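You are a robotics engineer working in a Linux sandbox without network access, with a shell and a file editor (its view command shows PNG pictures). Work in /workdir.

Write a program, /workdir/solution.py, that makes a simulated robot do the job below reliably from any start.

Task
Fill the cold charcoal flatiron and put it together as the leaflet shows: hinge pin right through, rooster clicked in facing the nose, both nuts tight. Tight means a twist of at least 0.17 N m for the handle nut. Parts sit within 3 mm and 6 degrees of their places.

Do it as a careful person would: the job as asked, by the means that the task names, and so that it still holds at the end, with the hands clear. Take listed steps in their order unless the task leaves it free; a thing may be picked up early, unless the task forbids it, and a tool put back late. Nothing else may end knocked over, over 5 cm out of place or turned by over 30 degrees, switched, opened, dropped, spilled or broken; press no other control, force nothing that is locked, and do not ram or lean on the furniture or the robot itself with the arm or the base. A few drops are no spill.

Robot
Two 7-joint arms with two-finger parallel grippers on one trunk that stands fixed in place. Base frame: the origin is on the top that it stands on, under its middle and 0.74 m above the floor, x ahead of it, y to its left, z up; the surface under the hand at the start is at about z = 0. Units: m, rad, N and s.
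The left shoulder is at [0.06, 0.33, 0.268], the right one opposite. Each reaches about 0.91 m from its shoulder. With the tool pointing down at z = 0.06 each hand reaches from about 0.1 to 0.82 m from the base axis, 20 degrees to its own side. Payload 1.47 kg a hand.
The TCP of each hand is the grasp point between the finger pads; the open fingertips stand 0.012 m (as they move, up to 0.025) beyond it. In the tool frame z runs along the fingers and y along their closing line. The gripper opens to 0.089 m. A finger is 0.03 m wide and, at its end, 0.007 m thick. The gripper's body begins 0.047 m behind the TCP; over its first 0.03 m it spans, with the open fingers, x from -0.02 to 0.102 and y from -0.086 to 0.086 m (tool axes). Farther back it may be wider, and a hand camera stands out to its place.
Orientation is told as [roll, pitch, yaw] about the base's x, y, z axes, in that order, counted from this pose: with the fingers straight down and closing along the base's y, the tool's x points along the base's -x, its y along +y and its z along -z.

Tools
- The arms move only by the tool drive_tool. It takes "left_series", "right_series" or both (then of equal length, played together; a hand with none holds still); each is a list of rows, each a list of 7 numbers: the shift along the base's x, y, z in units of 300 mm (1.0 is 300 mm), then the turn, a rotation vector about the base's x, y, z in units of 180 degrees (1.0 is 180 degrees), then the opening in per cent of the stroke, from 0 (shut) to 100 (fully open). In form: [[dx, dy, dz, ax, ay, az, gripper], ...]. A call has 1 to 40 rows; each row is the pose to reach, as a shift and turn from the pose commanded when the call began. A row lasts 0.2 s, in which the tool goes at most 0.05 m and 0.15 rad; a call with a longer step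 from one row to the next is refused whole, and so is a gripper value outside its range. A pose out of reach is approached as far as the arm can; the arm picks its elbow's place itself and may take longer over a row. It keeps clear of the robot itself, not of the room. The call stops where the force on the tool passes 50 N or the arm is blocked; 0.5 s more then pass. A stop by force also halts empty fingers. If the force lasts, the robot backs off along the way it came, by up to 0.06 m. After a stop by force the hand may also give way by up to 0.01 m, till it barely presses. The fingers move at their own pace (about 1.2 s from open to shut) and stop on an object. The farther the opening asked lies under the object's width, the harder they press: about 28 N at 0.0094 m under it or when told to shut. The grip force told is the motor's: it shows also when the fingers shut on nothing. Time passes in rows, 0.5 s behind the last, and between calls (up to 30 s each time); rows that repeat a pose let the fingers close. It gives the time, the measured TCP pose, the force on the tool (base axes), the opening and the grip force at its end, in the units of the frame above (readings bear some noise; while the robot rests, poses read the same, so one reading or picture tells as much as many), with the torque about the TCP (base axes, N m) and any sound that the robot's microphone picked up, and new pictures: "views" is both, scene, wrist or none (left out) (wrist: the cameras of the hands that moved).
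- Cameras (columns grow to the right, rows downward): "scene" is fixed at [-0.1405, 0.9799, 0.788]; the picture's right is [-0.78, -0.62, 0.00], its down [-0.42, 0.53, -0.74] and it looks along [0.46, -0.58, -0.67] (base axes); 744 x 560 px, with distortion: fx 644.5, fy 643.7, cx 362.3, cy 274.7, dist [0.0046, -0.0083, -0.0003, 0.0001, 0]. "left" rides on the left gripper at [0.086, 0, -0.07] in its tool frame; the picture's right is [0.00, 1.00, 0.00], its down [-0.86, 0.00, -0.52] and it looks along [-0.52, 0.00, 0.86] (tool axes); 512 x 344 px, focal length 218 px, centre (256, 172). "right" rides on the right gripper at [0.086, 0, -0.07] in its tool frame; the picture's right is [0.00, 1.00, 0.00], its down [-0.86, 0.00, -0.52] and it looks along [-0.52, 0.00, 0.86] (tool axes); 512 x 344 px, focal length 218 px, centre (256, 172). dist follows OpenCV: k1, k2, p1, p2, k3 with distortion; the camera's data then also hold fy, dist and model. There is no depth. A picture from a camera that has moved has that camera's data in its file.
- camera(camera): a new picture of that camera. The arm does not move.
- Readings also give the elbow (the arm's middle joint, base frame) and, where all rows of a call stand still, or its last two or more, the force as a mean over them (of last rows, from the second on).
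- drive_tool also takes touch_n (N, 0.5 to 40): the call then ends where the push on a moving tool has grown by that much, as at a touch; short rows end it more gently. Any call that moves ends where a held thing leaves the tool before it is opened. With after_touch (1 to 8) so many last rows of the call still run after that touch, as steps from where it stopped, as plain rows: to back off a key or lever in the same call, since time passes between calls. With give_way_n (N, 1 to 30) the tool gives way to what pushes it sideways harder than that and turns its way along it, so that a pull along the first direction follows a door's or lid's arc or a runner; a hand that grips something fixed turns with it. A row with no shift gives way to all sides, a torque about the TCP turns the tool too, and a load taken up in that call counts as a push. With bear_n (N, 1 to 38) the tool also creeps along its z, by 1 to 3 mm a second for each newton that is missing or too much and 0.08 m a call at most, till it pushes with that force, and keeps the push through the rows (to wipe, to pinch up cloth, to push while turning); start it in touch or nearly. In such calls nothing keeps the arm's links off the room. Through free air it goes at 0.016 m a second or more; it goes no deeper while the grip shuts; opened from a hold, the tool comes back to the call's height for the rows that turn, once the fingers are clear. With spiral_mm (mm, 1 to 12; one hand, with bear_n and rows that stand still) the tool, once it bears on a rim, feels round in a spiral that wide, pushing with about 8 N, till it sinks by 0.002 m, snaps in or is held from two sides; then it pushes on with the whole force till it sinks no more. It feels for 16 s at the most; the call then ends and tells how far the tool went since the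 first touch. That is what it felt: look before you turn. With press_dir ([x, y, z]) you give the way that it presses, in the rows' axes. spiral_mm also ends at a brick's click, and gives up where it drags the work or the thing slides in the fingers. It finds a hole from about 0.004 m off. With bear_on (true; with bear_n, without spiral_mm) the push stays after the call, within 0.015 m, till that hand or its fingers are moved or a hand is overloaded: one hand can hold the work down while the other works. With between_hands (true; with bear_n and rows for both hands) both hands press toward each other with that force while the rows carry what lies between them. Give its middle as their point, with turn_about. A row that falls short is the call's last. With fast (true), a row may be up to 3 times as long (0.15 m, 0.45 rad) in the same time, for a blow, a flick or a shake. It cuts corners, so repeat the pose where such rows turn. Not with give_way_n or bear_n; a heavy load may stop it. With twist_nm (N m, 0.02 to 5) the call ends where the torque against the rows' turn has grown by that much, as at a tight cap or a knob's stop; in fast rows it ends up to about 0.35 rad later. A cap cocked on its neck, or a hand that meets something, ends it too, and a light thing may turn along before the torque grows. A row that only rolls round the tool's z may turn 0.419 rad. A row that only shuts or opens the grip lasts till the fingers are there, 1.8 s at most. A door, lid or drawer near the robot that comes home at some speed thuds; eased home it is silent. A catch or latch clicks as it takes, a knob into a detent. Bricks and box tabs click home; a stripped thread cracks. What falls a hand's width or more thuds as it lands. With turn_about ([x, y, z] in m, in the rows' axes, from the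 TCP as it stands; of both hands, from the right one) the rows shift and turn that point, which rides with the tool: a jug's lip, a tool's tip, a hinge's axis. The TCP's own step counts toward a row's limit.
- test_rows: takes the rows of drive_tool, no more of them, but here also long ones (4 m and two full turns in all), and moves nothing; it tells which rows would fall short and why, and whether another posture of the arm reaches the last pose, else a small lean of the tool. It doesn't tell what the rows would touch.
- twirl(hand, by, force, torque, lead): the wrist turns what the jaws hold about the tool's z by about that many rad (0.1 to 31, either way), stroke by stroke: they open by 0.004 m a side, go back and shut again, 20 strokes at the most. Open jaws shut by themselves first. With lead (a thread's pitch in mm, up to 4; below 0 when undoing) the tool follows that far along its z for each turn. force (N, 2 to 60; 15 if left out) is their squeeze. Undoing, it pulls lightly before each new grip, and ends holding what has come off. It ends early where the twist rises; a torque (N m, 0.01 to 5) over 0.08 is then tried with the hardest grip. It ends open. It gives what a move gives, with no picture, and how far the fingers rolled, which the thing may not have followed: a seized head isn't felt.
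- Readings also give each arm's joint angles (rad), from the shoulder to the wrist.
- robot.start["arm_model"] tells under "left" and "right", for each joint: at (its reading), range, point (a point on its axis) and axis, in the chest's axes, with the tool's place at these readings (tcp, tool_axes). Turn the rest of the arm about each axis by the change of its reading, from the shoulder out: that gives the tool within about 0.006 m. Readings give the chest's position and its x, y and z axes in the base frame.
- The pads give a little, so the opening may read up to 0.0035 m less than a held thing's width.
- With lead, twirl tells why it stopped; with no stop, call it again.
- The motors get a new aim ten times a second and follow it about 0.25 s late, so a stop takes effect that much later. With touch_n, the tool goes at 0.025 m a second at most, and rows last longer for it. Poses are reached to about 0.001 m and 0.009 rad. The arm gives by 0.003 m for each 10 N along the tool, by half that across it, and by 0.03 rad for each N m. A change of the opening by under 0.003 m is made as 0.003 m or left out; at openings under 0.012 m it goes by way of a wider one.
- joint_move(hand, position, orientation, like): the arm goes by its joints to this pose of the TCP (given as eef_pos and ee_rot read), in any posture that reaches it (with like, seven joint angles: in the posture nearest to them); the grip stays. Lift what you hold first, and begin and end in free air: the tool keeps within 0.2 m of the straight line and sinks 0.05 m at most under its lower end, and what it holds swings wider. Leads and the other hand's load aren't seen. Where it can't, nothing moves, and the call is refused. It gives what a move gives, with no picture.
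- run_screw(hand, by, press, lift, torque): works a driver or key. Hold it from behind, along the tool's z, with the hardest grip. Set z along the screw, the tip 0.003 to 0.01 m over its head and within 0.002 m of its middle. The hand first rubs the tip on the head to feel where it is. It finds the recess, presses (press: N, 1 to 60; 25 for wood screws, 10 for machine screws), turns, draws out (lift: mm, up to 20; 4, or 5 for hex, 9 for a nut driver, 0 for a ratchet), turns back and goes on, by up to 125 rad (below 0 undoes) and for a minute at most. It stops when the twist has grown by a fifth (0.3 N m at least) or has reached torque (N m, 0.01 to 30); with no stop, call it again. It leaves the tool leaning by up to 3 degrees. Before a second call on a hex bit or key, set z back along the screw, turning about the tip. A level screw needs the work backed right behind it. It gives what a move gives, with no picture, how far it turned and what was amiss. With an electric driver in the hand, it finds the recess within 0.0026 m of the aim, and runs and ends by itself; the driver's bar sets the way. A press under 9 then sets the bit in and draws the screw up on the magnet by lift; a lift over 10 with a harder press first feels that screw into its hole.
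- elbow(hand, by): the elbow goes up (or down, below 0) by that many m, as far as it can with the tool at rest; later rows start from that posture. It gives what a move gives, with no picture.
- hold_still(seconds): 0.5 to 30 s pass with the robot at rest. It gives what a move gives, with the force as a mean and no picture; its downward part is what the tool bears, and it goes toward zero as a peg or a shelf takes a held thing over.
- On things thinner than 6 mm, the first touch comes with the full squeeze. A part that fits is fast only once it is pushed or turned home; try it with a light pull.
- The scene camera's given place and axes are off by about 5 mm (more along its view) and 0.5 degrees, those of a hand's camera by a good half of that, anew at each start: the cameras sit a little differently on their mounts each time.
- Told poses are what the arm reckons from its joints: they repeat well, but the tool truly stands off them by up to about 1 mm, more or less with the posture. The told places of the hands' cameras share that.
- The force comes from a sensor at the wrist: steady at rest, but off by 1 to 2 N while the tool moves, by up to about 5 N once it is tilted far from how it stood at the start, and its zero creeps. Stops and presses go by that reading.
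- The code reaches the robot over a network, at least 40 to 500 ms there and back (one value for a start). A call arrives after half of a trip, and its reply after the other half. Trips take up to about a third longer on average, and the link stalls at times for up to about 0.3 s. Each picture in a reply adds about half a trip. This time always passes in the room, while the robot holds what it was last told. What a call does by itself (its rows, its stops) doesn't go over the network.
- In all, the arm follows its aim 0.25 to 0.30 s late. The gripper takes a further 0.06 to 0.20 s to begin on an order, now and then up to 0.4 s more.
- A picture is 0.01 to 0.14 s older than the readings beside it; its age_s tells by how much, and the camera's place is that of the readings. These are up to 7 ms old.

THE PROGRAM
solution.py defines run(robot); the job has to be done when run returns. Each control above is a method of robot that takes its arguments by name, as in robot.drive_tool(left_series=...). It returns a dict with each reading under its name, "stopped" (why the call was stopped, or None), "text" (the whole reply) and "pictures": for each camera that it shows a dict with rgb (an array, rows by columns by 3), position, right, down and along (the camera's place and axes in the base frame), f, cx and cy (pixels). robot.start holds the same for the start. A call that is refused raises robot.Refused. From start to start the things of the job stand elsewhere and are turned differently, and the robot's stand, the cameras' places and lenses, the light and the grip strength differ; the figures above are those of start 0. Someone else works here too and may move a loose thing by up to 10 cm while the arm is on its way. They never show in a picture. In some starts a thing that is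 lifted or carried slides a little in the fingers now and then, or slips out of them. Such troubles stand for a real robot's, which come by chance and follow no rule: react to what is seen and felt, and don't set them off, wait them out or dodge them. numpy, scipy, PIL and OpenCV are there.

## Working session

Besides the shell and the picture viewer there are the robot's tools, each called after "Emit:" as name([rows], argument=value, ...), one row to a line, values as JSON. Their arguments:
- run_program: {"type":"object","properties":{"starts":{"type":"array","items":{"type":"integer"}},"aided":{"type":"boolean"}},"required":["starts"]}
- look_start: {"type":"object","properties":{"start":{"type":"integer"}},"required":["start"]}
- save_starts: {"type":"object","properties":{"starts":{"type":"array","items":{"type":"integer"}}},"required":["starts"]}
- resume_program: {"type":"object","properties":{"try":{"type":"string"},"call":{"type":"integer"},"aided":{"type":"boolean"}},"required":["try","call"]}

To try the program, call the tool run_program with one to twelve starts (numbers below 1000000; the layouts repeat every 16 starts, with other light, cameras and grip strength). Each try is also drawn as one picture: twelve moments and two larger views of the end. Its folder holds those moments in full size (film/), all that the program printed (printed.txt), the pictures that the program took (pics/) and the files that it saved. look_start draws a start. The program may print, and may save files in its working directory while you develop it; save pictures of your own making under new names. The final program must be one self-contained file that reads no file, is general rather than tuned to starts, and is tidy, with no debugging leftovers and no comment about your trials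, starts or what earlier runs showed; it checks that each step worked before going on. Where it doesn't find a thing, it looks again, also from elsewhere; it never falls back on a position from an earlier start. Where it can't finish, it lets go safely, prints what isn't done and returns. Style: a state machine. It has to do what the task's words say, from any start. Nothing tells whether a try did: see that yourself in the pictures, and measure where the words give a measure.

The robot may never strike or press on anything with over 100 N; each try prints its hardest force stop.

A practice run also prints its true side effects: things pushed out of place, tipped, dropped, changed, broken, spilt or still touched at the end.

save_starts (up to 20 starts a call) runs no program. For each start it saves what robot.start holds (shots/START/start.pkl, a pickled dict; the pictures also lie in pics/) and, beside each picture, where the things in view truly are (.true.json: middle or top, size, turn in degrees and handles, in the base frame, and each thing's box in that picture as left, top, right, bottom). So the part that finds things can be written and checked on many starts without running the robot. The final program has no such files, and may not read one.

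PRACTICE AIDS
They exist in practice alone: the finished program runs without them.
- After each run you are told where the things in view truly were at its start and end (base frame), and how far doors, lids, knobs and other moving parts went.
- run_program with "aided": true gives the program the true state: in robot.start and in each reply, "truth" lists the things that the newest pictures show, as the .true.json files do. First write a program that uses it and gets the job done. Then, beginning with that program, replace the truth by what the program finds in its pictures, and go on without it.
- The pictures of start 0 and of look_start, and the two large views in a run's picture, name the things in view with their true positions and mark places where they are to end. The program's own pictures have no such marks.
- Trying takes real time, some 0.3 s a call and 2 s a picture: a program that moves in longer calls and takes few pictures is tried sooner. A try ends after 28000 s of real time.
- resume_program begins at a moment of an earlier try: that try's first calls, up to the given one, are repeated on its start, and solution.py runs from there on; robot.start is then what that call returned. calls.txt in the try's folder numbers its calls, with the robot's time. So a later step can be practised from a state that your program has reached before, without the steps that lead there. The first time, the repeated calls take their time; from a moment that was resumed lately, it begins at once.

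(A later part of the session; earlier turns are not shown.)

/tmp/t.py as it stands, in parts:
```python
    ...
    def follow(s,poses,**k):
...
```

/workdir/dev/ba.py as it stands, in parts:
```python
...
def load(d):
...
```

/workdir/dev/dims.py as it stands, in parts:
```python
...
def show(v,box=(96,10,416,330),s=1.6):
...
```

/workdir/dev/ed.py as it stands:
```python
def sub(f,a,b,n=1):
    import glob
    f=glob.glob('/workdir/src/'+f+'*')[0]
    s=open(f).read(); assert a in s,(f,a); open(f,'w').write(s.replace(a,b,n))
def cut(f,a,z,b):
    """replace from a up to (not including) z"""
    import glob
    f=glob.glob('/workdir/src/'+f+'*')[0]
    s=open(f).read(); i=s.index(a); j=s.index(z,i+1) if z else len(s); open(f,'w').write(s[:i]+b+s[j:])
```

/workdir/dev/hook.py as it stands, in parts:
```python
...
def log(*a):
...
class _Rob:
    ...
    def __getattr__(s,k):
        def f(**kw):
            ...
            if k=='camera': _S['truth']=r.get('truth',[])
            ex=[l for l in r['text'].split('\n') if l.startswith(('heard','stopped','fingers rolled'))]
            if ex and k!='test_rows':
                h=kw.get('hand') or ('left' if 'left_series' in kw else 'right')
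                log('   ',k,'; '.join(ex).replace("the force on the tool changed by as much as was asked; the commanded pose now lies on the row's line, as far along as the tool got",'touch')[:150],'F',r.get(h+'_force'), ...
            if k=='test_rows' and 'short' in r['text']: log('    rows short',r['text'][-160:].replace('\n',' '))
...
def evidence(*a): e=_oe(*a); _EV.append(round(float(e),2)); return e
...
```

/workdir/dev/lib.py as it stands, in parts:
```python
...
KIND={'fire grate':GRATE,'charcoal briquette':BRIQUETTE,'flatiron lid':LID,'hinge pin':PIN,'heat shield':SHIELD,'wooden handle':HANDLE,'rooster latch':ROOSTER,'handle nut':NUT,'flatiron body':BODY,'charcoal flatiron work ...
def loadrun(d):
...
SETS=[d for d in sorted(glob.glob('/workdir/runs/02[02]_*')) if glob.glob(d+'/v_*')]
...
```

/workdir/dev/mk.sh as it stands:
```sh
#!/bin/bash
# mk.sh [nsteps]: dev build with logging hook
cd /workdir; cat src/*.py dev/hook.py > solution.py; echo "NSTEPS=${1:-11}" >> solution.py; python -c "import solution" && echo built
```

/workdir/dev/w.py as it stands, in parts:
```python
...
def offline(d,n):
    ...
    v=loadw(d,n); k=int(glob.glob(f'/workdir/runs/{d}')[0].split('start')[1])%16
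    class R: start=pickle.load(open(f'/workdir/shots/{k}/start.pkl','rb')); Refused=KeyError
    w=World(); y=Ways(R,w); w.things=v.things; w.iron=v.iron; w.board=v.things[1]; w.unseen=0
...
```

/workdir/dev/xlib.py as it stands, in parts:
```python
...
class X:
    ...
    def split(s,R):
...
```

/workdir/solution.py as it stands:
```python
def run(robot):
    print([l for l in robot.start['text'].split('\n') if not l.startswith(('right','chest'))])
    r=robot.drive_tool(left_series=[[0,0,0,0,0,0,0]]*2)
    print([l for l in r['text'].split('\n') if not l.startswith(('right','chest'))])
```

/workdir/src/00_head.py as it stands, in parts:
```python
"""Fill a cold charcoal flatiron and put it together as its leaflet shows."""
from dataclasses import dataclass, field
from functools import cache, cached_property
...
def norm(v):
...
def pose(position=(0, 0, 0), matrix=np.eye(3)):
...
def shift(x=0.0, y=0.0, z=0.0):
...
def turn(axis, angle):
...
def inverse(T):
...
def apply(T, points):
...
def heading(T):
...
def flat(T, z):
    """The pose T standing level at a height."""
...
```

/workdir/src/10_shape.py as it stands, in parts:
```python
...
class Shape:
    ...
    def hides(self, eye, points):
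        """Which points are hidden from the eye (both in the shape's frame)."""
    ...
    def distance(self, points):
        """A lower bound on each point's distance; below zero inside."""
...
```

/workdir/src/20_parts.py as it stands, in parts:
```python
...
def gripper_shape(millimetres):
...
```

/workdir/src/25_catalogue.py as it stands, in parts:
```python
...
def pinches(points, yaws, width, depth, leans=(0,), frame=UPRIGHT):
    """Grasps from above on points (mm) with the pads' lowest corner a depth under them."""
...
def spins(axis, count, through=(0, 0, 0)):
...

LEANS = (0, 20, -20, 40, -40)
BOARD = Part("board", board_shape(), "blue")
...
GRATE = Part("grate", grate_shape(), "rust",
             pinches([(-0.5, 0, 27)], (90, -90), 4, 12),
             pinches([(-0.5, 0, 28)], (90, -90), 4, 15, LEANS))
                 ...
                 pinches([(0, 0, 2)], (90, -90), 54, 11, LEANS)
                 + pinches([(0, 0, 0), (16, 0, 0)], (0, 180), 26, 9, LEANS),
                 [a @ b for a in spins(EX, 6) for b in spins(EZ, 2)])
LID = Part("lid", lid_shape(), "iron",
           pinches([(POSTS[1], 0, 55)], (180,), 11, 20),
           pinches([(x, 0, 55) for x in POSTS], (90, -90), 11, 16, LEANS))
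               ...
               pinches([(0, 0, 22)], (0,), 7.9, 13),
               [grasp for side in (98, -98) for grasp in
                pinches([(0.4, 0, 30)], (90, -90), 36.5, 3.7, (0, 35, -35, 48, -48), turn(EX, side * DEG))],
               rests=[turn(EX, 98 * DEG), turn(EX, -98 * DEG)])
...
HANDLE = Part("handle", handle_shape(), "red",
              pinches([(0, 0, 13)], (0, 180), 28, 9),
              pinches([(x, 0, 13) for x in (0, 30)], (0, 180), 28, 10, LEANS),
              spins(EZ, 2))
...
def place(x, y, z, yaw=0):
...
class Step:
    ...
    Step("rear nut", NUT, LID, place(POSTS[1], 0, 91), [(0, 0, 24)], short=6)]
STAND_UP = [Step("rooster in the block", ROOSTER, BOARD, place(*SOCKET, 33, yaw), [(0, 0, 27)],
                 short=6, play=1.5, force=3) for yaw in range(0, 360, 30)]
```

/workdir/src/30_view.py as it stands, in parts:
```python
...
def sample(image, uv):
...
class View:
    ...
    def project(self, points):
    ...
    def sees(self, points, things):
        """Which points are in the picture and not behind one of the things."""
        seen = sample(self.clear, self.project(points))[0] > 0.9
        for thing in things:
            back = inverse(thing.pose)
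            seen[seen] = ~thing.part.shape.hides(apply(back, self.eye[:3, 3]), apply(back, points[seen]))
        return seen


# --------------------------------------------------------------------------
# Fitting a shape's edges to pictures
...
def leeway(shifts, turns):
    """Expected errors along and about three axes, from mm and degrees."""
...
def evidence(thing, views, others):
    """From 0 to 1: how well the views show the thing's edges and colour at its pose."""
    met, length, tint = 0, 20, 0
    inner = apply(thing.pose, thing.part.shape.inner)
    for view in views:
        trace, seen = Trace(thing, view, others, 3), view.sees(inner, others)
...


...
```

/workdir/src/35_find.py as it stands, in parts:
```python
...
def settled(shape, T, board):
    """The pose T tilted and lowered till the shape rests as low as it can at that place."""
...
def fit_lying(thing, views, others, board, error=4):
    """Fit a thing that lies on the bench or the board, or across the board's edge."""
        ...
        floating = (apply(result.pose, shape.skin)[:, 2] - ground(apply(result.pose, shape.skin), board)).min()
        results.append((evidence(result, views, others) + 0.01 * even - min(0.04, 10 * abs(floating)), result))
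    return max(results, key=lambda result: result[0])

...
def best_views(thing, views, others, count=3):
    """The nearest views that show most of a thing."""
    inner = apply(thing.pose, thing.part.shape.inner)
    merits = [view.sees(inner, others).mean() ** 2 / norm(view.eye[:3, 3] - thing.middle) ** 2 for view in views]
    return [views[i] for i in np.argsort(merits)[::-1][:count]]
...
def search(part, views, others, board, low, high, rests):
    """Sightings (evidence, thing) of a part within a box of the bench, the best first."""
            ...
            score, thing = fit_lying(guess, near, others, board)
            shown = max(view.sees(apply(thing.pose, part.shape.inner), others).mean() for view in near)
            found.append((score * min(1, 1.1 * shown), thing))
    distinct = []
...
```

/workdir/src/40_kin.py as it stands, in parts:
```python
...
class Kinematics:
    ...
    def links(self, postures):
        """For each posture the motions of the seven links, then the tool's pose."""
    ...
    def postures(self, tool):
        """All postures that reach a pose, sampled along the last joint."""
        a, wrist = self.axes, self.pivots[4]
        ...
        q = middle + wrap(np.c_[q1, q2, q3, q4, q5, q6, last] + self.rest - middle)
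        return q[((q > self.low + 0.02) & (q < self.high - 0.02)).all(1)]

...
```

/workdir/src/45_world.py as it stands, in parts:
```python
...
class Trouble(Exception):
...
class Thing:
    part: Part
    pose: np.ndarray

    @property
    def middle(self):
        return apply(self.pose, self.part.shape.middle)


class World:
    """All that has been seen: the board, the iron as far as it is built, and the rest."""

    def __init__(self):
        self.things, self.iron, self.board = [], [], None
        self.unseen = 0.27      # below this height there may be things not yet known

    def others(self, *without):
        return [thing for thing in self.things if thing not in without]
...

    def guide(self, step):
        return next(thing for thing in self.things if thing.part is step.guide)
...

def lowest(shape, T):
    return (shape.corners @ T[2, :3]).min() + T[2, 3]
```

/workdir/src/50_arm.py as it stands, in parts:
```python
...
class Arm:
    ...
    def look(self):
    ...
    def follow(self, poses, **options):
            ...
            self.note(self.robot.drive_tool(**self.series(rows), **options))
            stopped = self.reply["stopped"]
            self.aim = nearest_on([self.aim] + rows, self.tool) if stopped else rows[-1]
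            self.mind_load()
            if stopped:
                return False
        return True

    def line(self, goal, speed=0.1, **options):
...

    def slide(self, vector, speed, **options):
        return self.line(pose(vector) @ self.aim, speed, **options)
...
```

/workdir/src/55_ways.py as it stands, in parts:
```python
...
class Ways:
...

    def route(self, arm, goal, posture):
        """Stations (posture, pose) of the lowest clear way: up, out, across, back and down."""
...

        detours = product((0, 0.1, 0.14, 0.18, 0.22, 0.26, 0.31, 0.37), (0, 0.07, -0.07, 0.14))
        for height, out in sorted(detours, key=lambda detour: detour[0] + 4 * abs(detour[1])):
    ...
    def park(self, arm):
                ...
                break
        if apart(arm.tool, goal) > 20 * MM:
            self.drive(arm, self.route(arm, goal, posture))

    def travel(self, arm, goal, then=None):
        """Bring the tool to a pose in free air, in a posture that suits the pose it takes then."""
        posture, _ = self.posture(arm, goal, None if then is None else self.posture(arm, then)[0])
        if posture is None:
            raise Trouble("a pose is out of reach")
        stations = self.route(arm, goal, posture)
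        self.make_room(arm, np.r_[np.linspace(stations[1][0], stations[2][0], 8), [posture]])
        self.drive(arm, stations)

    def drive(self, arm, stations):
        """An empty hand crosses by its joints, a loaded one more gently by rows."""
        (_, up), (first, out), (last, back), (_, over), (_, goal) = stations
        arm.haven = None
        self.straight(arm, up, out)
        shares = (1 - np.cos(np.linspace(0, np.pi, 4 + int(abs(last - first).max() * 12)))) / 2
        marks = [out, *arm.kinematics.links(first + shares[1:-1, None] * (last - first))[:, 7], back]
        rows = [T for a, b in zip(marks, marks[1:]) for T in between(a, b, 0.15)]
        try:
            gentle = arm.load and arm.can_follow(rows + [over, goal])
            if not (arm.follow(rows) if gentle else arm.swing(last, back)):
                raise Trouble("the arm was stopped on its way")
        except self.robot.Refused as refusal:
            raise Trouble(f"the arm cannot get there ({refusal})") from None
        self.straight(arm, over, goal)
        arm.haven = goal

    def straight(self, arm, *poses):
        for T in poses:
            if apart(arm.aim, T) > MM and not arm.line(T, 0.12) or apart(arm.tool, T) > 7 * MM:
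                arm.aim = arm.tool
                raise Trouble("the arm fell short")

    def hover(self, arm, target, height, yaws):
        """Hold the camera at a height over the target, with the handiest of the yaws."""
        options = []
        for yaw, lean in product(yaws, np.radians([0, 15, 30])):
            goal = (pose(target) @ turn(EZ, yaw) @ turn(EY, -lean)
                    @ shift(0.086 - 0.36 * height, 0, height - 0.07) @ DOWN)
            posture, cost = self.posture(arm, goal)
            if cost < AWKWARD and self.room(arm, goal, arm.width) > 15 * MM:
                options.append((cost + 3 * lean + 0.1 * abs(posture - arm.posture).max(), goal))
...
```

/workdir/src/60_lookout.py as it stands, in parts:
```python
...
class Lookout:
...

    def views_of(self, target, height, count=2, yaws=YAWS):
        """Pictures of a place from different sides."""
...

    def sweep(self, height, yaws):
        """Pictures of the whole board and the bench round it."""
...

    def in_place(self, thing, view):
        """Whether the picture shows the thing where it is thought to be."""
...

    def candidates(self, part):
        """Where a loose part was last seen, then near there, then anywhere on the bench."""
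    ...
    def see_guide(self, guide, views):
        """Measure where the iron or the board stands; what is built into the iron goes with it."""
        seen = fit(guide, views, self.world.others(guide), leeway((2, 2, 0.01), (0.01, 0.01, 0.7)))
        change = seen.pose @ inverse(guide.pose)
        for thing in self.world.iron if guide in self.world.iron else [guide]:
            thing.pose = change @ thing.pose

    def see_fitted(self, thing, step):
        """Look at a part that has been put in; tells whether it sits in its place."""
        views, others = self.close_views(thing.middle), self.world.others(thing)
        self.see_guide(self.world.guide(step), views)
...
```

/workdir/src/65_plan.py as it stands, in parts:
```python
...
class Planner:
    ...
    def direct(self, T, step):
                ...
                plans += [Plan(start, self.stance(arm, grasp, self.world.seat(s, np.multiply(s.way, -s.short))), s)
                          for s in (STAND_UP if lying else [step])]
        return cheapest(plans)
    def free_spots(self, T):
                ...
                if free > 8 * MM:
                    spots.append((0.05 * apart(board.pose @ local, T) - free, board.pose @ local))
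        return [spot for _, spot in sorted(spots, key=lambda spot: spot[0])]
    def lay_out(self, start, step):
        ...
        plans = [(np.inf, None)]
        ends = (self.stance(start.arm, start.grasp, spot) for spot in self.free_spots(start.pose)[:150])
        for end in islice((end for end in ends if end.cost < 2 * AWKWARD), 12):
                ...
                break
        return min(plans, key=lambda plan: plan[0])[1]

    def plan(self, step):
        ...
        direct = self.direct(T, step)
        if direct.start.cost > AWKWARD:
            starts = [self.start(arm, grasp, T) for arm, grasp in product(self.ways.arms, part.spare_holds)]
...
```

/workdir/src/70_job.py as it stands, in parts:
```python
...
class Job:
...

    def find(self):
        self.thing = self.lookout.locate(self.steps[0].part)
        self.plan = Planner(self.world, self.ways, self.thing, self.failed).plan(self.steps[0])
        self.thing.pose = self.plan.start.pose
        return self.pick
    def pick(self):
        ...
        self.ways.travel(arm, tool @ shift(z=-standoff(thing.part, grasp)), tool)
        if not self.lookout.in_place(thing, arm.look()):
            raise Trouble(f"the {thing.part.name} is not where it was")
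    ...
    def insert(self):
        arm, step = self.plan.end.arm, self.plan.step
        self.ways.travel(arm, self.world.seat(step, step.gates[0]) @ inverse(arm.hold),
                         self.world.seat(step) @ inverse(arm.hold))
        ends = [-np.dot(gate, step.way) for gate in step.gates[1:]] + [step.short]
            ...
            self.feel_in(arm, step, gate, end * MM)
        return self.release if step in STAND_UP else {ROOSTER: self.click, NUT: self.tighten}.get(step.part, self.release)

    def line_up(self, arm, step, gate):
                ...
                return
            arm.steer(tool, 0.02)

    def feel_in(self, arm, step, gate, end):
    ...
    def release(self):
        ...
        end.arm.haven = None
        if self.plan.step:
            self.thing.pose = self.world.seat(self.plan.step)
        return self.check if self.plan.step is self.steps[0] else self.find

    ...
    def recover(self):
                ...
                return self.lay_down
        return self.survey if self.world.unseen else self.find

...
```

Emit:
resume_program(try="023_start2", call=362)

```text
start 2: the program ran to its end; ended at 539 s after 1 calls; force stops 0; side effects: coal stick3 is still touched; picture: runs/025_start2/film.png
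truly, at the start (base frame, m): fire grate middle [0.199, 0.522, 0.023], turned 36.0 degrees; charcoal briquette middle [0.389, 0.446, 0.021], turned -46.0 degrees; charcoal briquette middle [0.31, 0.577, 0.021], turned -176.0 degrees; charcoal briquette middle [0.208, 0.285, 0.021], turned -21.0 degrees; flatiron lid middle [0.218, 0.058, 0.061], turned 69.0 degrees; hinge pin middle [0.422, 0.145, 0.026], turned -90.0 degrees; heat shield middle [0.423, 0.218, 0.015], turned 179.0 degrees; wooden handle middle [0.377, 0.025, 0.02], turned -90.0 degrees; rooster latch middle [0.452, 0.516, 0.017], turned 151.0 degrees; handle nut middle [0.516, -0.004, 0.007], turned -73.0 degrees; handle nut middle [0.465, -0.026, 0.016], turned -95.0 degrees; charcoal flatiron leaflet middle [0.618, 0.316, 0.133], turned -93.0 degrees; charcoal flatiron work board middle [0.342, 0.3, 0.017], turned -90.0 degrees; flatiron body middle [0.292, 0.299, 0.05], turned -90.0 degrees
truly, at the end (base frame, m): fire grate middle [0.294, 0.294, 0.039], turned -90.0 degrees; charcoal briquette middle [0.292, 0.311, 0.043], turned 88.0 degrees; charcoal briquette middle [0.292, 0.278, 0.043], turned 89.0 degrees; charcoal briquette middle [0.302, 0.5, 0.097], turned -21.0 degrees; flatiron lid middle [0.218, 0.058, 0.061], turned 69.0 degrees; hinge pin middle [0.422, 0.145, 0.026], turned -90.0 degrees; heat shield middle [0.423, 0.218, 0.015], turned 179.0 degrees; wooden handle middle [0.377, 0.025, 0.02], turned -90.0 degrees; rooster latch middle [0.452, 0.516, 0.017], turned 151.0 degrees; handle nut middle [0.516, -0.004, 0.007], turned -73.0 degrees; handle nut middle [0.465, -0.026, 0.016], turned -95.0 degrees; flatiron body middle [0.292, 0.3, 0.05], turned -90.0 degrees;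 charcoal flatiron work board middle [0.342, 0.3, 0.017], turned -90.0 degrees; charcoal flatiron leaflet middle [0.618, 0.316, 0.133], turned -93.0 degrees
['time: 537.6', 'left_eef_pos: [0.294, 0.478, 0.1155]', 'left_ee_rot: [0.0, 0.747, -1.941]', 'left_force: [0.8, -0.1, -0.2]', 'left_ft_torque: [0.01, 0.11, 0.09]', 'left_grip_width: 0.0277', 'left_grip_force: 28.3', 'left_joint angles: [0.314, -0.937, -0.632, 3.157, -1.515, 1.086, 2.019]', 'left_elbow: [-0.131, 0.4249, 0.476]', "left hand out of reach, approached as far as the arm can: row 4 (row 4: the arm would meet the robot's body; short by 0.022 m and 0.0 rad)", "left joints allow a turn about the tool's z of: [5.061, -1.047]"]
['time: 538.6', 'left_eef_pos: [0.2939, 0.478, 0.1156]', 'left_ee_rot: [0.002, 0.747, -1.941]', 'left_force: [0.5, -0.2, -0.3]', 'left_mean force: [0.71, -0.11, -0.33]', 'left_ft_torque: [0.03, 0.07, 0.06]', 'left_grip_width: 0.0277', 'left_grip_force: 27.3', 'left_joint angles: [0.312, -0.937, -0.63, 3.159, -1.513, 1.086, 2.019]', 'left_elbow: [-0.131, 0.4241, 0.476]', "left joints allow a turn about the tool's z of: [5.061, -1.047]"]
```

```bash
cd /workdir
python - <<'E'
exec(open('dev/ed.py').read())
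sub('25','''pinches([(POSTS[1], 0, 55)], (180,), 11, 20),''','''pinches([(POSTS[1], 0, 55)], (90, -90), 11, 18),''')
sub('30','''        seen = sample(self.clear, self.project(points))[0] > 0.9
        for thing in things:
            back = inverse(thing.pose)
            seen[seen] = ~thing.part.shape.hides(apply(back, self.eye[:3, 3]), apply(back, points[seen]))
        return seen
''','''        seen = sample(self.clear, self.project(points))[0] > 0.9
        seen[seen] = in_sight(self.eye[:3, 3], points[seen], things)
        return seen

    def share(self, thing, others):
        """How much of a thing the picture can show."""
        return self.sees(thing.inner, others).mean()
''')
sub('45','''        return apply(self.pose, self.part.shape.middle)
''','''        return apply(self.pose, self.part.shape.middle)

    @property
    def inner(self):
        return apply(self.pose, self.part.shape.inner)
''')
sub('45','''def lowest(''','''def in_sight(eye, points, things):
    """Which points none of the things hides from the eye."""
    seen = np.ones(len(points), bool)
    for thing in things:
        back = inverse(thing.pose)
        seen[seen] = ~thing.part.shape.hides(apply(back, eye), apply(back, points[seen]))
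    return seen


def lowest(''')
sub('30','''    met, length, tint = 0, 20, 0
    inner = apply(thing.pose, thing.part.shape.inner)
''','''    met, length, tint, inner = 0, 20, 0, thing.inner
''')
sub('35','''    inner = apply(thing.pose, thing.part.shape.inner)
    merits = [view.sees(inner, others).mean() ** 2 /''','''    merits = [view.share(thing, others) ** 2 /''')
sub('35','''    inner = apply(thing.pose, thing.part.shape.inner)
    return any((other.part.shape.distance(apply(inverse(other.pose), inner))''','''    return any((other.part.shape.distance(apply(inverse(other.pose), thing.inner))''')
sub('35','''            shown = max(view.sees(apply(thing.pose, part.shape.inner), others).mean() for view in near)
            found.append((score * min(1, 1.1 * shown), thing))''','''            found.append((score * min(1, 1.1 * max(view.share(thing, others) for view in near)), thing))''')
sub('35','0.01 * even','0.025 * even')
sub('40','''        return q[((q > self.low + 0.02) & (q < self.high - 0.02)).all(1)]''','''        return q[((q > self.low + 0.02) & (q < self.high - 0.02)).all(1) & (abs(q[:, [2, 4]]) < 1.7).all(1)]''')
sub('40','"""All postures that reach a pose, sampled along the last joint."""','"""The postures with elbow and wrist unflipped that reach a pose, sampled along the last joint."""')
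sub('45','''    def guide(self, step):''','''    def top(self):
        """The height of the tallest thing on the board or round it."""
        return max([self.unseen] + [apply(thing.pose, thing.part.shape.corners)[:, 2].max()
                                    for thing in self.things if thing.part.holds and not thing.held])

    def guide(self, step):''')
sub('45','''    pose: np.ndarray

    @property
    def middle''','''    pose: np.ndarray

    @property
    def middle''')
cut('45','    def top(self):','    def guide(','''    def top(self, without):
        """The height of the tallest part."""
        return max([self.unseen, 0.12] + [apply(thing.pose, thing.part.shape.corners)[:, 2].max()
                                          for thing in self.others(without) if thing.part.holds])

''')
sub('55','def route(self, arm, goal, posture):','def route(self, arm, goal, posture, heights):')
sub('55','detours = product((0, 0.1, 0.14, 0.18, 0.22, 0.26, 0.31, 0.37), (0, 0.07, -0.07, 0.14))','detours = product(heights, (0, 0.07, -0.07, 0.14))')
sub('55','''        if apart(arm.tool, goal) > 20 * MM:
            self.drive(arm, self.route(arm, goal, posture))
''','''        if apart(arm.tool, goal) > 20 * MM:
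            self.swing(arm, self.high_route(arm, goal, posture))
''')
cut('55','    def travel(',None,'''    def travel(self, arm, goal, then=None):
        """Bring the tool to a pose in free air, in a posture that suits the pose it takes then."""
        posture, _ = self.posture(arm, goal, None if then is None else self.posture(arm, then)[0])
        if posture is None:
            raise Trouble("a pose is out of reach")
        self.make_room(arm, np.linspace(arm.posture, posture, 10))
        arm.haven = None
        if not (arm.load and self.carry(arm, self.route(arm, goal, posture, np.arange(0.06, 0.4, 0.04)))):
            self.swing(arm, self.high_route(arm, goal, posture))
        arm.haven = goal

    def high_route(self, arm, goal, posture):
        """A move by the joints may sink on its way, so it has to begin and end over everything."""
        hanging = arm.tool[2, 3] - lowest(arm.load.part.shape, arm.load.pose) if arm.load else 0
        least = self.world.top(arm.load) + 0.055 + max(0.025, hanging)
        return self.route(arm, goal, posture, min(least, 0.32) + np.arange(5) * 0.04)

    def carry(self, arm, stations):
        """Take a load along a route by rows, which is gentler; tells whether the arm can."""
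        (_, up), (first, out), (last, back), (_, over), (_, goal) = stations
        shares = (1 - np.cos(np.linspace(0, np.pi, 4 + int(abs(last - first).max() * 12)))) / 2
        marks = [arm.aim, up, out, *arm.kinematics.links(first + shares[1:-1, None] * (last - first))[:, 7],
                 back, over, goal]
        rows = [T for a, b in zip(marks, marks[1:]) for T in between(a, b, 0.12)]
        if not arm.can_follow(rows):
            return False
        if not arm.follow(rows):
            raise Trouble("the arm was stopped on its way")
        return True

    def swing(self, arm, stations):
        (_, up), (_, out), (last, back), (_, over), (_, goal) = stations
        try:
            arrived = arm.lines(up, out) and arm.swing(last, back) and arm.lines(over, goal)
        except self.robot.Refused as refusal:
            raise Trouble(f"the arm cannot get there ({refusal})") from None
        if not arrived:
            raise Trouble("the arm was stopped on its way")

    def hover(self, arm, target, height, yaws, thing=None):
        """Hold the camera about a height over the target, in the handiest way that shows the thing."""
        options = [(2 * AWKWARD, None)]
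        for extra, lean, yaw in product((0, 0.04, 0.09, 0.14), np.radians([0, 15, 30, -15]), yaws):
            goal = (pose(target) @ turn(EZ, yaw) @ turn(EY, -lean)
                    @ shift(0.086 - 0.36 * (height + extra), 0, height + extra - 0.07) @ DOWN)
            cost, least = 2 * abs(lean) + 12 * extra, min(cost for cost, _ in options)
            if thing and cost < least:
                cost += 4 - 4 * in_sight((goal @ arm.mount)[:3, 3], thing.inner, self.world.others(thing)).mean()
            if cost < least:
                posture, strain = self.posture(arm, goal)
                if strain < AWKWARD and self.room(arm, goal, FULL_OPENING) > 15 * MM:
                    options.append((cost + strain + 0.1 * abs(posture - arm.posture).max(), goal))
        for _, goal in sorted(options[1:], key=lambda option: option[0])[:3]:
            try:
                self.travel(arm, goal)
                return True
            except Trouble:
                continue
        return False
''')
sub('50','''            stopped = self.reply["stopped"]
            self.aim = nearest_on([self.aim] + rows, self.tool) if stopped else rows[-1]
            self.mind_load()
            if stopped:
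                return False
        return True
''','''            stopped, short = self.reply["stopped"], "out of reach" in self.reply["text"]
            self.aim = nearest_on([self.aim] + rows, self.tool) if stopped or short else rows[-1]
            self.mind_load()
            if stopped or short and apart(self.tool, rows[-1]) > 4 * MM:
                return False
        return True
''')
sub('50','''    def slide(self''','''    def lines(self, *goals):
        marks = [self.aim, *goals]
        return self.follow([T for a, b in zip(marks, marks[1:]) if apart(a, b) > MM for T in between(a, b, 0.14)])

    def slide(self''')
cut('60','    def views_of(','    def sweep(','''    def views_of(self, target, height, count=2, yaws=YAWS, thing=None):
        """Pictures of a place from different sides."""
        views = []
        for arm in self.ways.handiest(target):
            while len(views) < count and self.ways.hover(arm, target, height, yaws, thing):
                if arm.opening < FULL_OPENING - 3 * MM:
                    arm.grip(FULL_OPENING)
                views.append(arm.look())
                yaws = heading(arm.tool @ DOWN) + YAWS[2:-1]
            if views:
                break
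        return views

    def close_views(self, thing):
        views = self.views_of(thing.middle, CLOSE, thing=thing)
        if not views:
            raise Trouble(f"no camera gets near the {thing.part.name}")
        return views

''')
cut('60','    def in_place(','    def candidates(','''    def in_place(self, thing, views):
        """Whether the thing is where it is thought to be, as far as the pictures can tell."""
        others = self.world.others(thing)
        if max(view.share(thing, others) for view in views) < 0.25:
            return True
        near = fit(thing, views, others, leeway((1.2, 1.2, 0.2), (0.2, 0.2, 1)))
        far = fit(thing, views, others, leeway((10, 10, 0.2), (0.2, 0.2, 2)))
        score = evidence(near, views, others)
        if score < 0.7 * SURE or apart(far.pose, near.pose) > 4 * MM and evidence(far, views, others) > score:
            return False
        thing.pose = near.pose
        return True

    def inspect(self, thing):
        """Look closely at where a thing is thought to lie, and forget it if it is not there."""
        views = self.close_views(thing)
        score, seen = fit_lying(thing, views, self.world.others(thing), self.world.board)
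        thing.pose = seen.pose
        if score > 0.85 * SURE and self.in_place(thing, views):
            return True
        self.world.things.remove(thing)
        return False

''')
sub('60','self.close_views(thing.middle), self.world.others(thing)','self.close_views(thing), self.world.others(thing)')
sub('60','''        seen = fit(guide, views, self.world.others(guide), leeway((2, 2, 0.01), (0.01, 0.01, 0.7)))
        change = seen.pose @ inverse(guide.pose)
        for thing in self.world.iron if guide in self.world.iron else [guide]:
            thing.pose = change @ thing.pose
''','''        others = self.world.others(guide)
        seen = fit(guide, views, others, leeway((2, 2, 0.01), (0.01, 0.01, 0.7)))
        if evidence(seen, views, others) < 0.7 * SURE:
            self.world.shifted = True
            raise Trouble(f"the {guide.part.name} is not where it was")
        self.world.move(guide, seen.pose)

    def find_again(self):
        """Find the board and the iron anew after one of them has been shifted."""
        world, body = self.world, self.world.iron[0]
        views, others = self.sweep(0.33, YAWS[::6]), world.others(*world.iron, world.board)
        world.board.pose = fit(world.board, views, others, leeway((20, 20, 0.01), (0.01, 0.01, 2))).pose
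        middle = body.middle[:2]
        for _, seen in search(BODY, views, others, world.board, middle - 0.14, middle + 0.14, [UPRIGHT])[:1]:
            world.move(body, flat(seen.pose, body.pose[2, 3]))
        self.see_guide(body, self.close_views(body))
        world.shifted = False
''')
sub('45','''        self.unseen = 0.27      # below this height there may be things not yet known
''','''        self.unseen = 0.27      # below this height there may be things not yet known
        self.shifted = False    # the iron or the board was not where it had been
''')
sub('45','''    def guide(self, step):''','''    def move(self, thing, T):
        """Put a thing at a pose; what is built into the iron goes with it."""
        change = T @ inverse(thing.pose)
        for each in self.iron if thing in self.iron else [thing]:
            each.pose = change @ each.pose

    def guide(self, step):''')
sub('60','''"""Measure where the iron or the board stands; what is built into the iron goes with it."""''','''"""Measure where the iron or the board stands."""''')
cut('65','''        ends = (self.stance(''','''        return min(plans''','''        ends = [self.stance(start.arm, start.grasp, spot) for spot in self.free_spots(start.pose)[:160]]
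        for end in sorted((end for end in ends if end.cost < 2 * AWKWARD), key=lambda end: end.cost)[:45:3]:
            onward = self.direct(end.pose, step).start.cost
            plans.append((end.cost + min(onward, 10), Plan(start, end)))
            if onward < 0.6:
                break
''')
sub('65','''                    spots.append((0.05 * apart(board.pose @ local, T) - free, board.pose @ local))''','''                    spots.append((0.05 * apart(board.pose @ local, T, 0) - free, board.pose @ local))''')
sub('70','''        self.ways.travel(arm, self.world.seat(step, step.gates[0]) @ inverse(arm.hold),
                         self.world.seat(step) @ inverse(arm.hold))''','''        self.ways.travel(arm, shift(z=0.02) @ self.world.seat(step, step.gates[0]) @ inverse(arm.hold),
                         self.world.seat(step) @ inverse(arm.hold))''')
sub('70','''            arm.steer(tool, 0.02)
''','''            arm.steer(tool, 0.015, touch_n=4)
''')
sub('70','in_place(thing, arm.look())','in_place(thing, [arm.look()])')
sub('70','''        return self.survey if self.world.unseen else self.find''','''        if self.world.shifted:
            self.lookout.find_again()
        return self.survey if self.world.unseen else self.find''')
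sub('70','''        if self.world.shifted:
            self.lookout.find_again()
        return self.survey if''','''        return self.survey if''')
sub('70','''    def find(self):
''','''    def find(self):
        if self.world.shifted:
            self.lookout.find_again()
''')
s=open('dev/hook.py').read()
s=s.replace("('heard','stopped','fingers rolled'))]","('heard','stopped','fingers rolled')) or 'out of reach' in l]").replace("""'touch')[:150]""","""'touch').replace('out of reach, approached as far as the arm can','OOR')[:150]""")
open('dev/hook.py','w').write(s)
E
cat > dev/layouts.py <<'E'
__name__='x'; exec(open('/workdir/dev/w.py').read())
import json
def truths(k):
    T=[]
    src=[t for f in glob.glob(f'/workdir/shots/{k}/pics/*.true.json') for t in (lambda j:j if isinstance(j,list) else j['things'])(json.load(open(f)))]
    for d in SETS:
        if d.endswith(f'start{k}'): src+=loadrun(d)[1]
    for t in src:
        if t['name'] in KIND and not any(u['name']==t['name'] and norm(np.subtract(u['centre'],t['centre']))<.01 for u in T): T.append(t)
    return T
def layout(k):
    T=truths(k)
    class R: start=pickle.load(open(f'/workdir/shots/{k}/start.pkl','rb')); Refused=KeyError
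    w=World(); y=Ways(R,w); w.unseen=0
    g=lambda p:[t for t in T if KIND[t['name']] is p]
    c=np.array(g(BOARD)[0]['centre']) if g(BOARD) else np.array(g(PIN)[0]['centre'])+(-.08,.155,0) if g(PIN) else np.array(g(BODY)[0]['centre'])+(.05,0,0)
    w.board=Thing(BOARD,place(*c[:2]*1000,0,-90)); body=Thing(BODY,place(c[0]*1000-50,c[1]*1000,9,-90)); w.iron=[body]
    l=g(LEAFLET); w.things+=[w.board,body,Thing(LEAFLET,place(*np.array(l[0]['centre'][:2])*1000,0,l[0]['yaw']) if l else w.board.pose@shift(y=.275))]
    for t in T:
        p=KIND[t['name']]
        if p in(BOARD,BODY,LEAFLET): continue
        P=pose(t['centre'])@turn(EZ,(t['yaw']+(-90 if p is BRIQUETTE else 90 if p is PIN else 0))*DEG)@p.rests[0]@pose(-p.shape.middle)
        w.things.append(Thing(p,P if p is PIN else settled(p.shape,P,w.board)))
    return w,y
E
cat > dev/t_plan.py <<'E'
exec(open('/workdir/dev/layouts.py').read()); __name__='__main__'
def one(k):
    w,y=layout(k); out=[f'{k}:']; t0=time.time()
    for st in STEPS:
        if not w.loose(st.part): out.append(st.name[:5]+' ?'); th=Thing(st.part,w.seat(st)); w.things.append(th); w.iron.append(th); continue
        th=w.loose(st.part)[0]; s=st.part.name.split()[-1][:4]
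        for i in range(4):
            try: p=Planner(w,y,th).plan(st)
            except Trouble as e: s+=f' FAIL{th.middle.round(3)}'; break
            lean=np.degrees(np.arccos(min(1,-(p.start.pose@p.start.grasp.tool)[2,2])))
            s+=f" {p.start.arm.hand[0].upper()}{p.start.cost:.0f}{'>' if p.step else '~'}{p.end.cost:.0f}"+(f'@{lean:.0f}' if not p.step else ''); th.pose=w.seat(p.step) if p.step else p.end.pose
            if p.step is st: break
        th.pose=w.seat(st); w.iron.append(th); out.append(s+',')
    return ' '.join(out)+f' {time.time()-t0:.0f}s'
import multiprocessing as mp
for o in mp.Pool(2).imap(one,[int(i) for i in sys.argv[1:]] or range(16)): print(o,flush=True)
E
OMP_NUM_THREADS=1 python dev/t_plan.py 2>&1 | tail -20
```

```text
0: grat L0>2, briq L0>5, briq L1~0@0 L0>2, briq L0>3, lid L0>0, pin L0>2, roos FAIL[0.5  0.58 0.01], shie L0>0, hand L1>0, nut L0>0, nut L1>0, 6s
1: grat L0~0@20 L0>6, briq L0~0@0 L0~0@0 L0~0@0 L0~0@0, briq L0~0@0 L0~0@0 L0~0@0 L0~0@0, briq L0~0@0 R0>4, lid L0~0@14 R0>1, pin L0>2, roos FAIL[0.4  0.39 0.02], shie L0>3, hand L0>1, nut L1~0@20 L0>0, nut L0>0, 67s
2: grat L1~0@20 L0>2, briq L0>5, briq L0>2, briq L3~1@40 L0>3, lid L0>0, pin L0>2, roos L1>1 L0>0, shie L0>0, hand L0>0, nut L0>0, nut L0>0, 7s
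3: grat L1>6, briq L0~0@0 L0~0@0 L0~0@0 L0~0@0, briq L0~0@0 L0~0@0 L0~0@0 L0~0@0, briq L0~0@0 R0>4, lid R0>1, pin L0>2, roos L2>1 L0>3, shie L0~0@0 L0>3, hand L1>1, nut L0>0, nut L0>0, 56s
4: grat L1>6, briq L0~0@0 L0~0@0 L0~0@0 L0~0@0, briq L0~0@0 L0~0@0 L0~0@0 L0~0@0, briq L0~0@0 L0~0@0 L0~0@0 L0~0@0, lid R0>1, pin L0>2, roos FAIL[0.17 0.23 0.02], shie L0>3, hand L0>1, nut L0>0, nut L0>0, 57s
5: grat L0>1, briq L0>5, briq L0>2, briq L2>3, lid R0>1, pin L0>2, roos L1~1@48 L1>1 L0>1, shie L1~0@20 L0>0, hand L0>0, nut L0>0, nut L1>0, 11s
6: grat L1~0@20 L0>6, briq L0~0@0 L0~0@0 L0~0@0 L0~0@0, briq L0~0@0 L0~0@0 L0~0@0 L0~0@0, briq L0~0@0 L0~0@0 L0~0@0 L0~0@0, lid R0>1, pin L0>2, roos FAIL[0.16 0.29 0.02], shie L0>3, hand L1>1, nut L0>0, nut L0>0, 61s
7: grat L0>1, briq L0>5, briq L0>2, briq L0>3, lid L0>0, pin L0>2, roos FAIL[0.4  0.61 0.02], shie L0~0@0 L0>0, hand L0>0, nut L1>0, nut L1>0, 6s
8: grat L0>6, briq L0~0@20 L0~0@0 L0~0@0 L0~0@0, briq L0~0@0 L0~0@0 L0~0@0 L0~0@0, briq L0~0@0 L0~0@0 L0~0@0 L0~0@0, lid R0>1, pin L0>2, roos L1~0@0 L1>1 L0>3, shie L0>3, hand L1>1, nut L0>0, nut L0>0, 73s
9: grat L0>2, briq L0>5, briq FAIL[0.18 0.33 0.01], briq L2>3, lid L0>0, pin L0>2, roos L1>1 L0>0, shie L0>0, hand FAIL[ 0.42 -0.09  0.01], nut L1>0, nut L0>0, 3s
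10: grat L0>6, briq L0~0@0 L0~0@0 L0~0@0 L0~0@0, briq L0~0@0 L0~0@0 L0~0@0 L0~0@0, briq L1~1@40 L0~0@0 L0~0@0 L0~0@0, lid R0>1, pin L0>2, roos L0~0@0 L1>1 L0>3, shie L2>3, hand L0>1, nut L0~1@10 L0>0, nut L1>0, 74s
11: grat L0>1, briq L0>5, briq FAIL[0.18 0.37 0.01], briq L0>3, lid L0>0, pin L0>2, roos L1>1 L0>1, shie L0>0, hand L0>0, nut L1>0, nut L1>0, 3s
12: grat L0>6, briq L0~0@0 L0~0@0 L0~0@0 L0~0@0, briq L0~0@23 L0~0@0 L0~0@0 L0~0@0, briq L1~1@40 L0~0@0 L0~0@0 L0~0@0, lid R0>1, pin L0>2, roos L1>1 L0>3, shie L0~0@0 L0>3, hand L0>1, nut L0>0, nut L1>0, 68s
13: grat L0>6, briq L0~0@15 L0~0@20 L0~0@20 L0~0@20, briq L0~0@0 L0~0@0 L0~0@0 L0~0@0, briq L1~1@40 L0~0@0 L0~0@0 L0~0@0, lid R0>1, pin L0>2, roos FAIL[0.44 0.47 0.01], shie L0>3, hand L0>1, nut L0>0, nut L0>0, 66s
14: grat L0>1, briq L0>5, briq L0>2, briq L1~0@20 L0>3, lid L0>0, pin L0>2, roos L1>1 L0>1, shie L0>0, hand L0>0, nut R1~0@20 L0>0, nut L1>0, 11s
15: grat R1>0, briq L1~1@28 L0>4, briq L0>2, briq L0>3, lid L0>0, pin L1>2, roos L4~0@0 L1>1 L0>0, shie L0>0, hand R0>1, nut R0>0, nut R0~1@3 L0>0, 15s
```

```bash
cd /workdir && cat > /tmp/v.py <<'E'
exec(open('/workdir/dev/layouts.py').read())
w,y=layout(1); L,R=y.arms
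def why(arm,tool,width,th):
    P=arm.kinematics.postures(tool); sh=gripper_shape(round(width/MM)); c=arm.kinematics.strain(P); i=np.argsort(c)[:1]
    return f"{arm.hand} r={norm((tool[:3,3]-arm.kinematics.shoulder)[:2]):.3f} z={tool[2,3]:.3f} n={len(P)} {P[i]} c={c[i]} armroom={y.arm_room(arm,P[i])*1000 if len(P) else ''} berth={separation(sh,tool,[y.berths[arm]])*1000:.0f} "+str([(t.part.name,round(float(separation(sh,tool,[t]))*1000,1)) for t in w.others(th) if separation(sh,tool,[t])<.004])+f' low {lowest(sh,tool)*1000:.1f}'
for st in STEPS[:4]:
    for g in st.part.holds[:2]: print(st.name,why(L,w.seat(st,(0,0,st.short))@g.tool,g.width+.003,None))
for z in(.03,.06,.09,.12,.16,.2,.25,.3):
    print(z,[next(r for r in range(60,400,2) if len(L.kinematics.postures(shift(.06+r/1000,.33,z)@turn(EY,l*DEG)@turn(EZ,1.57)@DOWN))) for l in(0,5,10,20,40)],[next(r for r in range(60,400,2) if y.posture(L,shift(.06+r/1000,.33,z)@turn(EY,l*DEG)@turn(EZ,1.57)@DOWN)[1]<9) for l in(0,5,10,20,40)])
print(y.arm_room(L,np.array([[0.314, -0.937, -0.632, 3.157, -1.515, 1.086, 2.019]])))
w,y=layout(0); L,R=y.arms; th=w.loose(ROOSTER)[0]
for g in ROOSTER.spare_holds[10:15]: print(why(L,th.pose@g.tool,g.width+.003,th))
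w,y=layout(9); L,R=y.arms; th=w.loose(HANDLE)[0]; print(th.pose)
for g in HANDLE.holds: print(why(L,th.pose@g.tool,g.width+.003,th))
E
python /tmp/v.py; cat dev/selfmap.py
```

```text
grate left r=0.186 z=0.061 n=11 [[ 0.88 -1.21 -1.09  3.14 -1.09  1.21 -2.27]] c=[5.54] armroom=[-10.91] berth=13 [] low 35.8
grate left r=0.186 z=0.061 n=11 [[ 0.88 -1.21 -1.09  3.14 -1.09  1.21  0.87]] c=[5.55] armroom=[-10.9] berth=30 [] low 35.8
front briquette left r=0.183 z=0.087 n=20 [[-0.86 -1.78  1.19  3.07  1.2   1.81 -2.36]] c=[4.29] armroom=[-57.12] berth=30 [('body', 0.3)] low 65.5
front briquette left r=0.183 z=0.087 n=20 [[-0.86 -1.78  1.19  3.07  1.2   1.81  0.79]] c=[4.29] armroom=[-57.14] berth=30 [('body', 0.3)] low 65.5
middle briquette left r=0.190 z=0.087 n=26 [[ 1.27 -1.77 -1.2   3.04 -1.22  1.81 -0.39]] c=[3.94] armroom=[27.02] berth=30 [('body', 3.5)] low 65.5
middle briquette left r=0.190 z=0.087 n=26 [[ 1.27 -1.77 -1.2   3.04 -1.22  1.8   2.75]] c=[3.94] armroom=[26.96] berth=30 [('body', 3.5)] low 65.5
rear briquette left r=0.202 z=0.087 n=45 [[ 0.9  -0.94 -0.65  3.1  -0.64  0.98 -0.7 ]] c=[3.14] armroom=[-9.29] berth=30 [('body', 3.5)] low 65.5
rear briquette left r=0.202 z=0.087 n=45 [[ 0.9  -0.94 -0.65  3.1  -0.63  0.98  2.44]] c=[3.14] armroom=[-9.28] berth=30 [('body', 3.5)] low 65.5
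0.03 [136, 122, 136, 86, 60] [136, 138, 136, 88, 60]
0.06 [174, 148, 124, 76, 60] [174, 148, 126, 78, 68]
0.09 [156, 132, 106, 60, 60] [166, 144, 118, 74, 78]
0.12 [132, 104, 80, 60, 60] [166, 144, 118, 74, 60]
0.16 [70, 60, 60, 60, 60] [146, 120, 104, 74, 60]
0.2 [60, 60, 60, 60, 60] [134, 120, 104, 74, 60]
0.25 [60, 60, 60, 60, 60] [60, 60, 60, 60, 60]
0.3 [60, 60, 60, 60, 60] [60, 60, 60, 60, 60]
[-0.02]
left r=0.496 z=0.026 n=41 [[-0.5   0.41  0.02  2.14 -0.02  0.59 -1.79]] c=[0.] armroom=[32.03] berth=30 [('board', -3.8)] low 1.8
left r=0.497 z=0.030 n=41 [[-0.8   0.59  0.11  1.88  0.56  1.04 -2.4 ]] c=[0.15] armroom=[91.52] berth=30 [('board', -4.1)] low 1.7
left r=0.495 z=0.030 n=40 [[-0.18  0.46 -0.09  2.12 -0.89  0.77 -0.87]] c=[0.33] armroom=[2.75] berth=30 [('board', -4.1), ('leaflet', -14.1)] low 1.7
left r=0.498 z=0.029 n=37 [[-0.89  0.72  0.14  1.73  0.65  1.25 -2.49]] c=[0.19] armroom=[89.18] berth=30 [('board', -3.2)] low 1.7
left r=0.494 z=0.029 n=38 [[ 0.02  0.55 -0.2   2.07 -0.99  0.92 -0.7 ]] c=[0.45] armroom=[-15.43] berth=30 [('board', -3.2), ('leaflet', -17.9)] low -7.0
[[ 1.    0.    0.    0.42]
 [ 0.    0.91 -0.41 -0.08]
 [-0.    0.41  0.91  0.  ]
 [ 0.    0.    0.    1.  ]]
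left r=0.559 z=0.031 n=30 [[ 1.    0.81 -0.06  1.42 -0.21  1.27 -2.09]] c=[0.02] armroom=[111.04] berth=30 [] low -0.8
left r=0.559 z=0.031 n=30 [[ 1.    0.81 -0.06  1.42 -0.21  1.27  1.05]] c=[0.02] armroom=[111.05] berth=30 [] low -0.8


import pickle,time
def run(robot):
    W=Ways(robot); L,R=W.arms; rng=np.random.default_rng(0); out=[]
    W.board=Thing(BOARD,shift(.292,.3)@turn(EZ,-np.pi/2)); W.things=[W.board,Thing(LEAFLET,shift(.574,.308)@turn(EZ,-np.pi/2))]
    for a,home in((L,(.36,.33,.25)),(R,(.36,.0,.25))):
        W.park(W.other(a)); W.travel(a,pose(home)@turn(EZ,np.pi)@DOWN); K=a.kinematics; n=0
        while n<350:
            if a is L: az=rng.uniform(-1.6,1.7); r=rng.uniform(.08,.26); p=(.06+r*np.cos(az),.33+r*np.sin(az))
            else: p=(rng.uniform(.1,.3),rng.uniform(-.15,.42))
            z=rng.choice([.04,.1,.19,.27]); d=rng.uniform(0,6.28); l=rng.choice([0,0,20,40])*DEG
            T=pose((*p,z))@turn((np.cos(d),np.sin(d),0),l)@turn(EZ,rng.uniform(0,6.28))@DOWN
            Q=K.postures(T)
            if not len(Q) or K.strain(Q).min()>2.5: continue
            q=Q[K.strain(Q).argmin()]; n+=1
            t=robot.test_rows(**a.series(K.links(np.linspace(a.posture,q,7)[1:])[:,7]))['text']
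            out.append((a.hand,T,q,t,W.other(a).posture,a.posture))
    pickle.dump(out,open('self.pkl','wb'))
```

```bash
cd /workdir && python - <<'E'
exec(open('dev/ed.py').read())
sub('00','import dataclass, field','import dataclass, field, replace')
sub('25','LEANS = (0, 20, -20, 40, -40)','LEANS = (0, 15, -15, 30, -30, 42, -42, 54, -54)')
sub('25','pinches([(-0.5, 0, 27)], (90, -90), 4, 12),','pinches([(-0.5, 0, 27)], (90, -90), 4, 12, LEANS[:3]),')
sub('25','''                 + pinches([(0, 0, 0), (16, 0, 0)], (0, 180), 26, 9, LEANS),''','''                 + pinches([(0, 0, 0), (16, 0, 0)], (0, 180), 26, 9, LEANS)
                 + pinches([(0, 0, 0)], (0, 180), 24, 1, LEANS[:5], turn(EX, 30 * DEG)),''')
sub('25','''               [grasp for side in (98, -98) for grasp in
                pinches([(0.4, 0, 30)], (90, -90), 36.5, 3.7, (0, 35, -35, 48, -48), turn(EX, side * DEG))],''','''               [grasp for side in (turn(EX, 98 * DEG), turn(EX, -98 * DEG)) for grasp in
                pinches([(0.4, 0, 30)], (90, -90), 36.5, 3.4, (0, 36, -36, 48, -48), side)
                + pinches([(0, 0, -17)], (90, -90), 7.4, 3, frame=side)
                + pinches([(-3, 0, 10)], (0, 180), 61, 4.5, LEANS[:5], side)],''')
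sub('25','''pinches([(0, 0, 13)], (0, 180), 28, 9),
              pinches([(x, 0, 13) for x in (0, 30)], (0, 180), 28, 10, LEANS),''','''pinches([(0, 0, 13)], (0, 180), 28, 7),
              pinches([(x, 0, z) for x in (0, 30) for z in (13, 19)], (0, 180), 28, 9, LEANS),''')
sub('25','''STAND_UP = [Step("rooster in the block", ROOSTER, BOARD, place(*SOCKET, 33, yaw), [(0, 0, 27)],
                 short=6, play=1.5, force=3) for yaw in range(0, 360, 30)]
''','''STAND_UP = Step("rooster in its block", ROOSTER, BOARD, place(*SOCKET, 33), [(0, 0, 27)],
                short=6, play=1.5, force=3)


def variants(step):
    """The block takes the rooster any way round, and a briquette may be let go a little aslant."""
    if step is STAND_UP:
        return [replace(step, seat=step.seat @ spin) for spin in spins(EZ, 12)]
    if step.part is BRIQUETTE:
        return [replace(step, seat=step.seat @ place(0, 0, 9) @ turn(EY, slant * DEG) @ place(0, 0, -9),
                        short=step.short + 0.7 * abs(slant), gates=[(0, 0, 46 + 0.5 * abs(slant))])
                for slant in (0, 4, -4, 8, -8)]
    return [step]
''')
sub('65','for s in (STAND_UP if lying else [step])]','for s in variants(STAND_UP if lying else step)]')
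sub('70','''self.release if step in STAND_UP else {''','''self.release if step.guide is BOARD else {''')
sub('70','''        if self.plan.step:
            self.thing.pose = self.world.seat(self.plan.step)
        return self.check if self.plan.step is self.steps[0] else self.find''','''        if self.plan.step:
            self.thing.pose = self.world.seat(self.plan.step)
        return self.check if self.plan.step and self.plan.step.guide is not BOARD else self.find''')
sub('65','''        if direct.start.cost > AWKWARD:''','''        if direct.start.cost > 0.8 * AWKWARD:''')
s=open('dev/t_plan.py').read().replace("if p.step is st: break","if p.step and p.step.name==st.name: break").replace("range(4)","range(3)"); open('dev/t_plan.py','w').write(s)
open('dev/layouts.py','a').write('''def why(w,y,arm,tool,width,th):
    P=arm.kinematics.postures(tool); sh=gripper_shape(round(width/MM)); c=arm.kinematics.strain(P); i=np.argsort(c)[:1]
    return f"{arm.hand} r={norm((tool[:3,3]-arm.kinematics.shoulder)[:2]):.3f} z={tool[2,3]:.3f} {P[i]} c={c[i]} armroom={y.arm_room(arm,P[i])*1000 if len(P) else ''} berth={separation(sh,tool,[y.berths[arm]])*1000:.0f} "+str([(t.part.name,round(float(separation(sh,tool,[t]))*1000,1)) for t in w.others(th) if separation(sh,tool,[t])<.004])+f' low {lowest(sh,tool)*1000:.1f}'
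''')
E
cat > /tmp/v.py <<'E'
exec(open('/workdir/dev/layouts.py').read())
w,y=layout(1); L,R=y.arms
for st in variants(STEPS[1]): print(why(w,y,L,w.seat(st,(0,0,st.short))@BRIQUETTE.holds[2].tool,.057,None))
for st in STEPS[4:]: print(st.name,why(w,y,L,w.iron[0].pose@shift(z=.057*(st.guide is LID))@st.seat@st.part.holds[0].tool,st.part.holds[0].width,None))
E
python /tmp/v.py
```

```text
left r=0.184 z=0.087 [[ 1.08 -1.77 -1.19  3.07 -1.2   1.8  -0.57]] c=[4.26] armroom=[20.23] berth=30 [('body', 1.1)] low 65.5
left r=0.185 z=0.090 [[-0.2  -0.91  0.43  3.11  0.41  1.01 -1.75]] c=[2.81] armroom=[0.72] berth=30 [('body', 1.0)] low 65.9
left r=0.182 z=0.090 [[ 0.99 -1.83 -1.16  3.13 -1.22  1.8  -0.61]] c=[5.93] armroom=[-0.78] berth=30 [('body', 1.0)] low 65.9
left r=0.186 z=0.092 [[ 0.1  -0.75  0.01  3.05  0.03  0.98 -1.48]] c=[1.34] armroom=[13.35] berth=30 [('body', 1.4)] low 66.2
left r=0.181 z=0.092 [] c=[] armroom= berth=30 [('body', 1.4)] low 66.2
lid left r=0.200 z=0.128 [[ 0.44 -0.97 -0.02  3.06 -0.02  1.05 -2.71]] c=[1.44] armroom=[-4.64] berth=30 [] low 103.0
hinge pin left r=0.199 z=0.097 [[ 1.13 -0.24 -0.06  2.73 -0.31  1.22 -1.88]] c=[0.04] armroom=[65.96] berth=30 [('body', 2.4)] low 68.4
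rooster left r=0.190 z=0.111 [[-1.35 -1.79  1.08  3.    1.11  1.85  0.35]] c=[2.78] armroom=[-54.93] berth=30 [] low 86.0
heat shield left r=0.186 z=0.114 [[ 1.2  -1.72 -1.04  3.02 -1.06  1.78  2.66]] c=[2.78] armroom=[22.16] berth=30 [] low 91.0
handle left r=0.186 z=0.166 [[ 0.22 -1.12 -0.03  3.   -0.02  1.26  1.79]] c=[0.51] armroom=[21.57] berth=30 [] low 141.0
front nut left r=0.182 z=0.185 [[-0.04 -1.14 -0.01  2.95 -0.01  1.33  1.53]] c=[0.12] armroom=[40.69] berth=30 [] low 160.0
rear nut left r=0.200 z=0.185 [[ 0.44 -1.04 -0.01  2.92 -0.01  1.26  2.01]] c=[0.01] armroom=[40.69] berth=30 [] low 160.0
```

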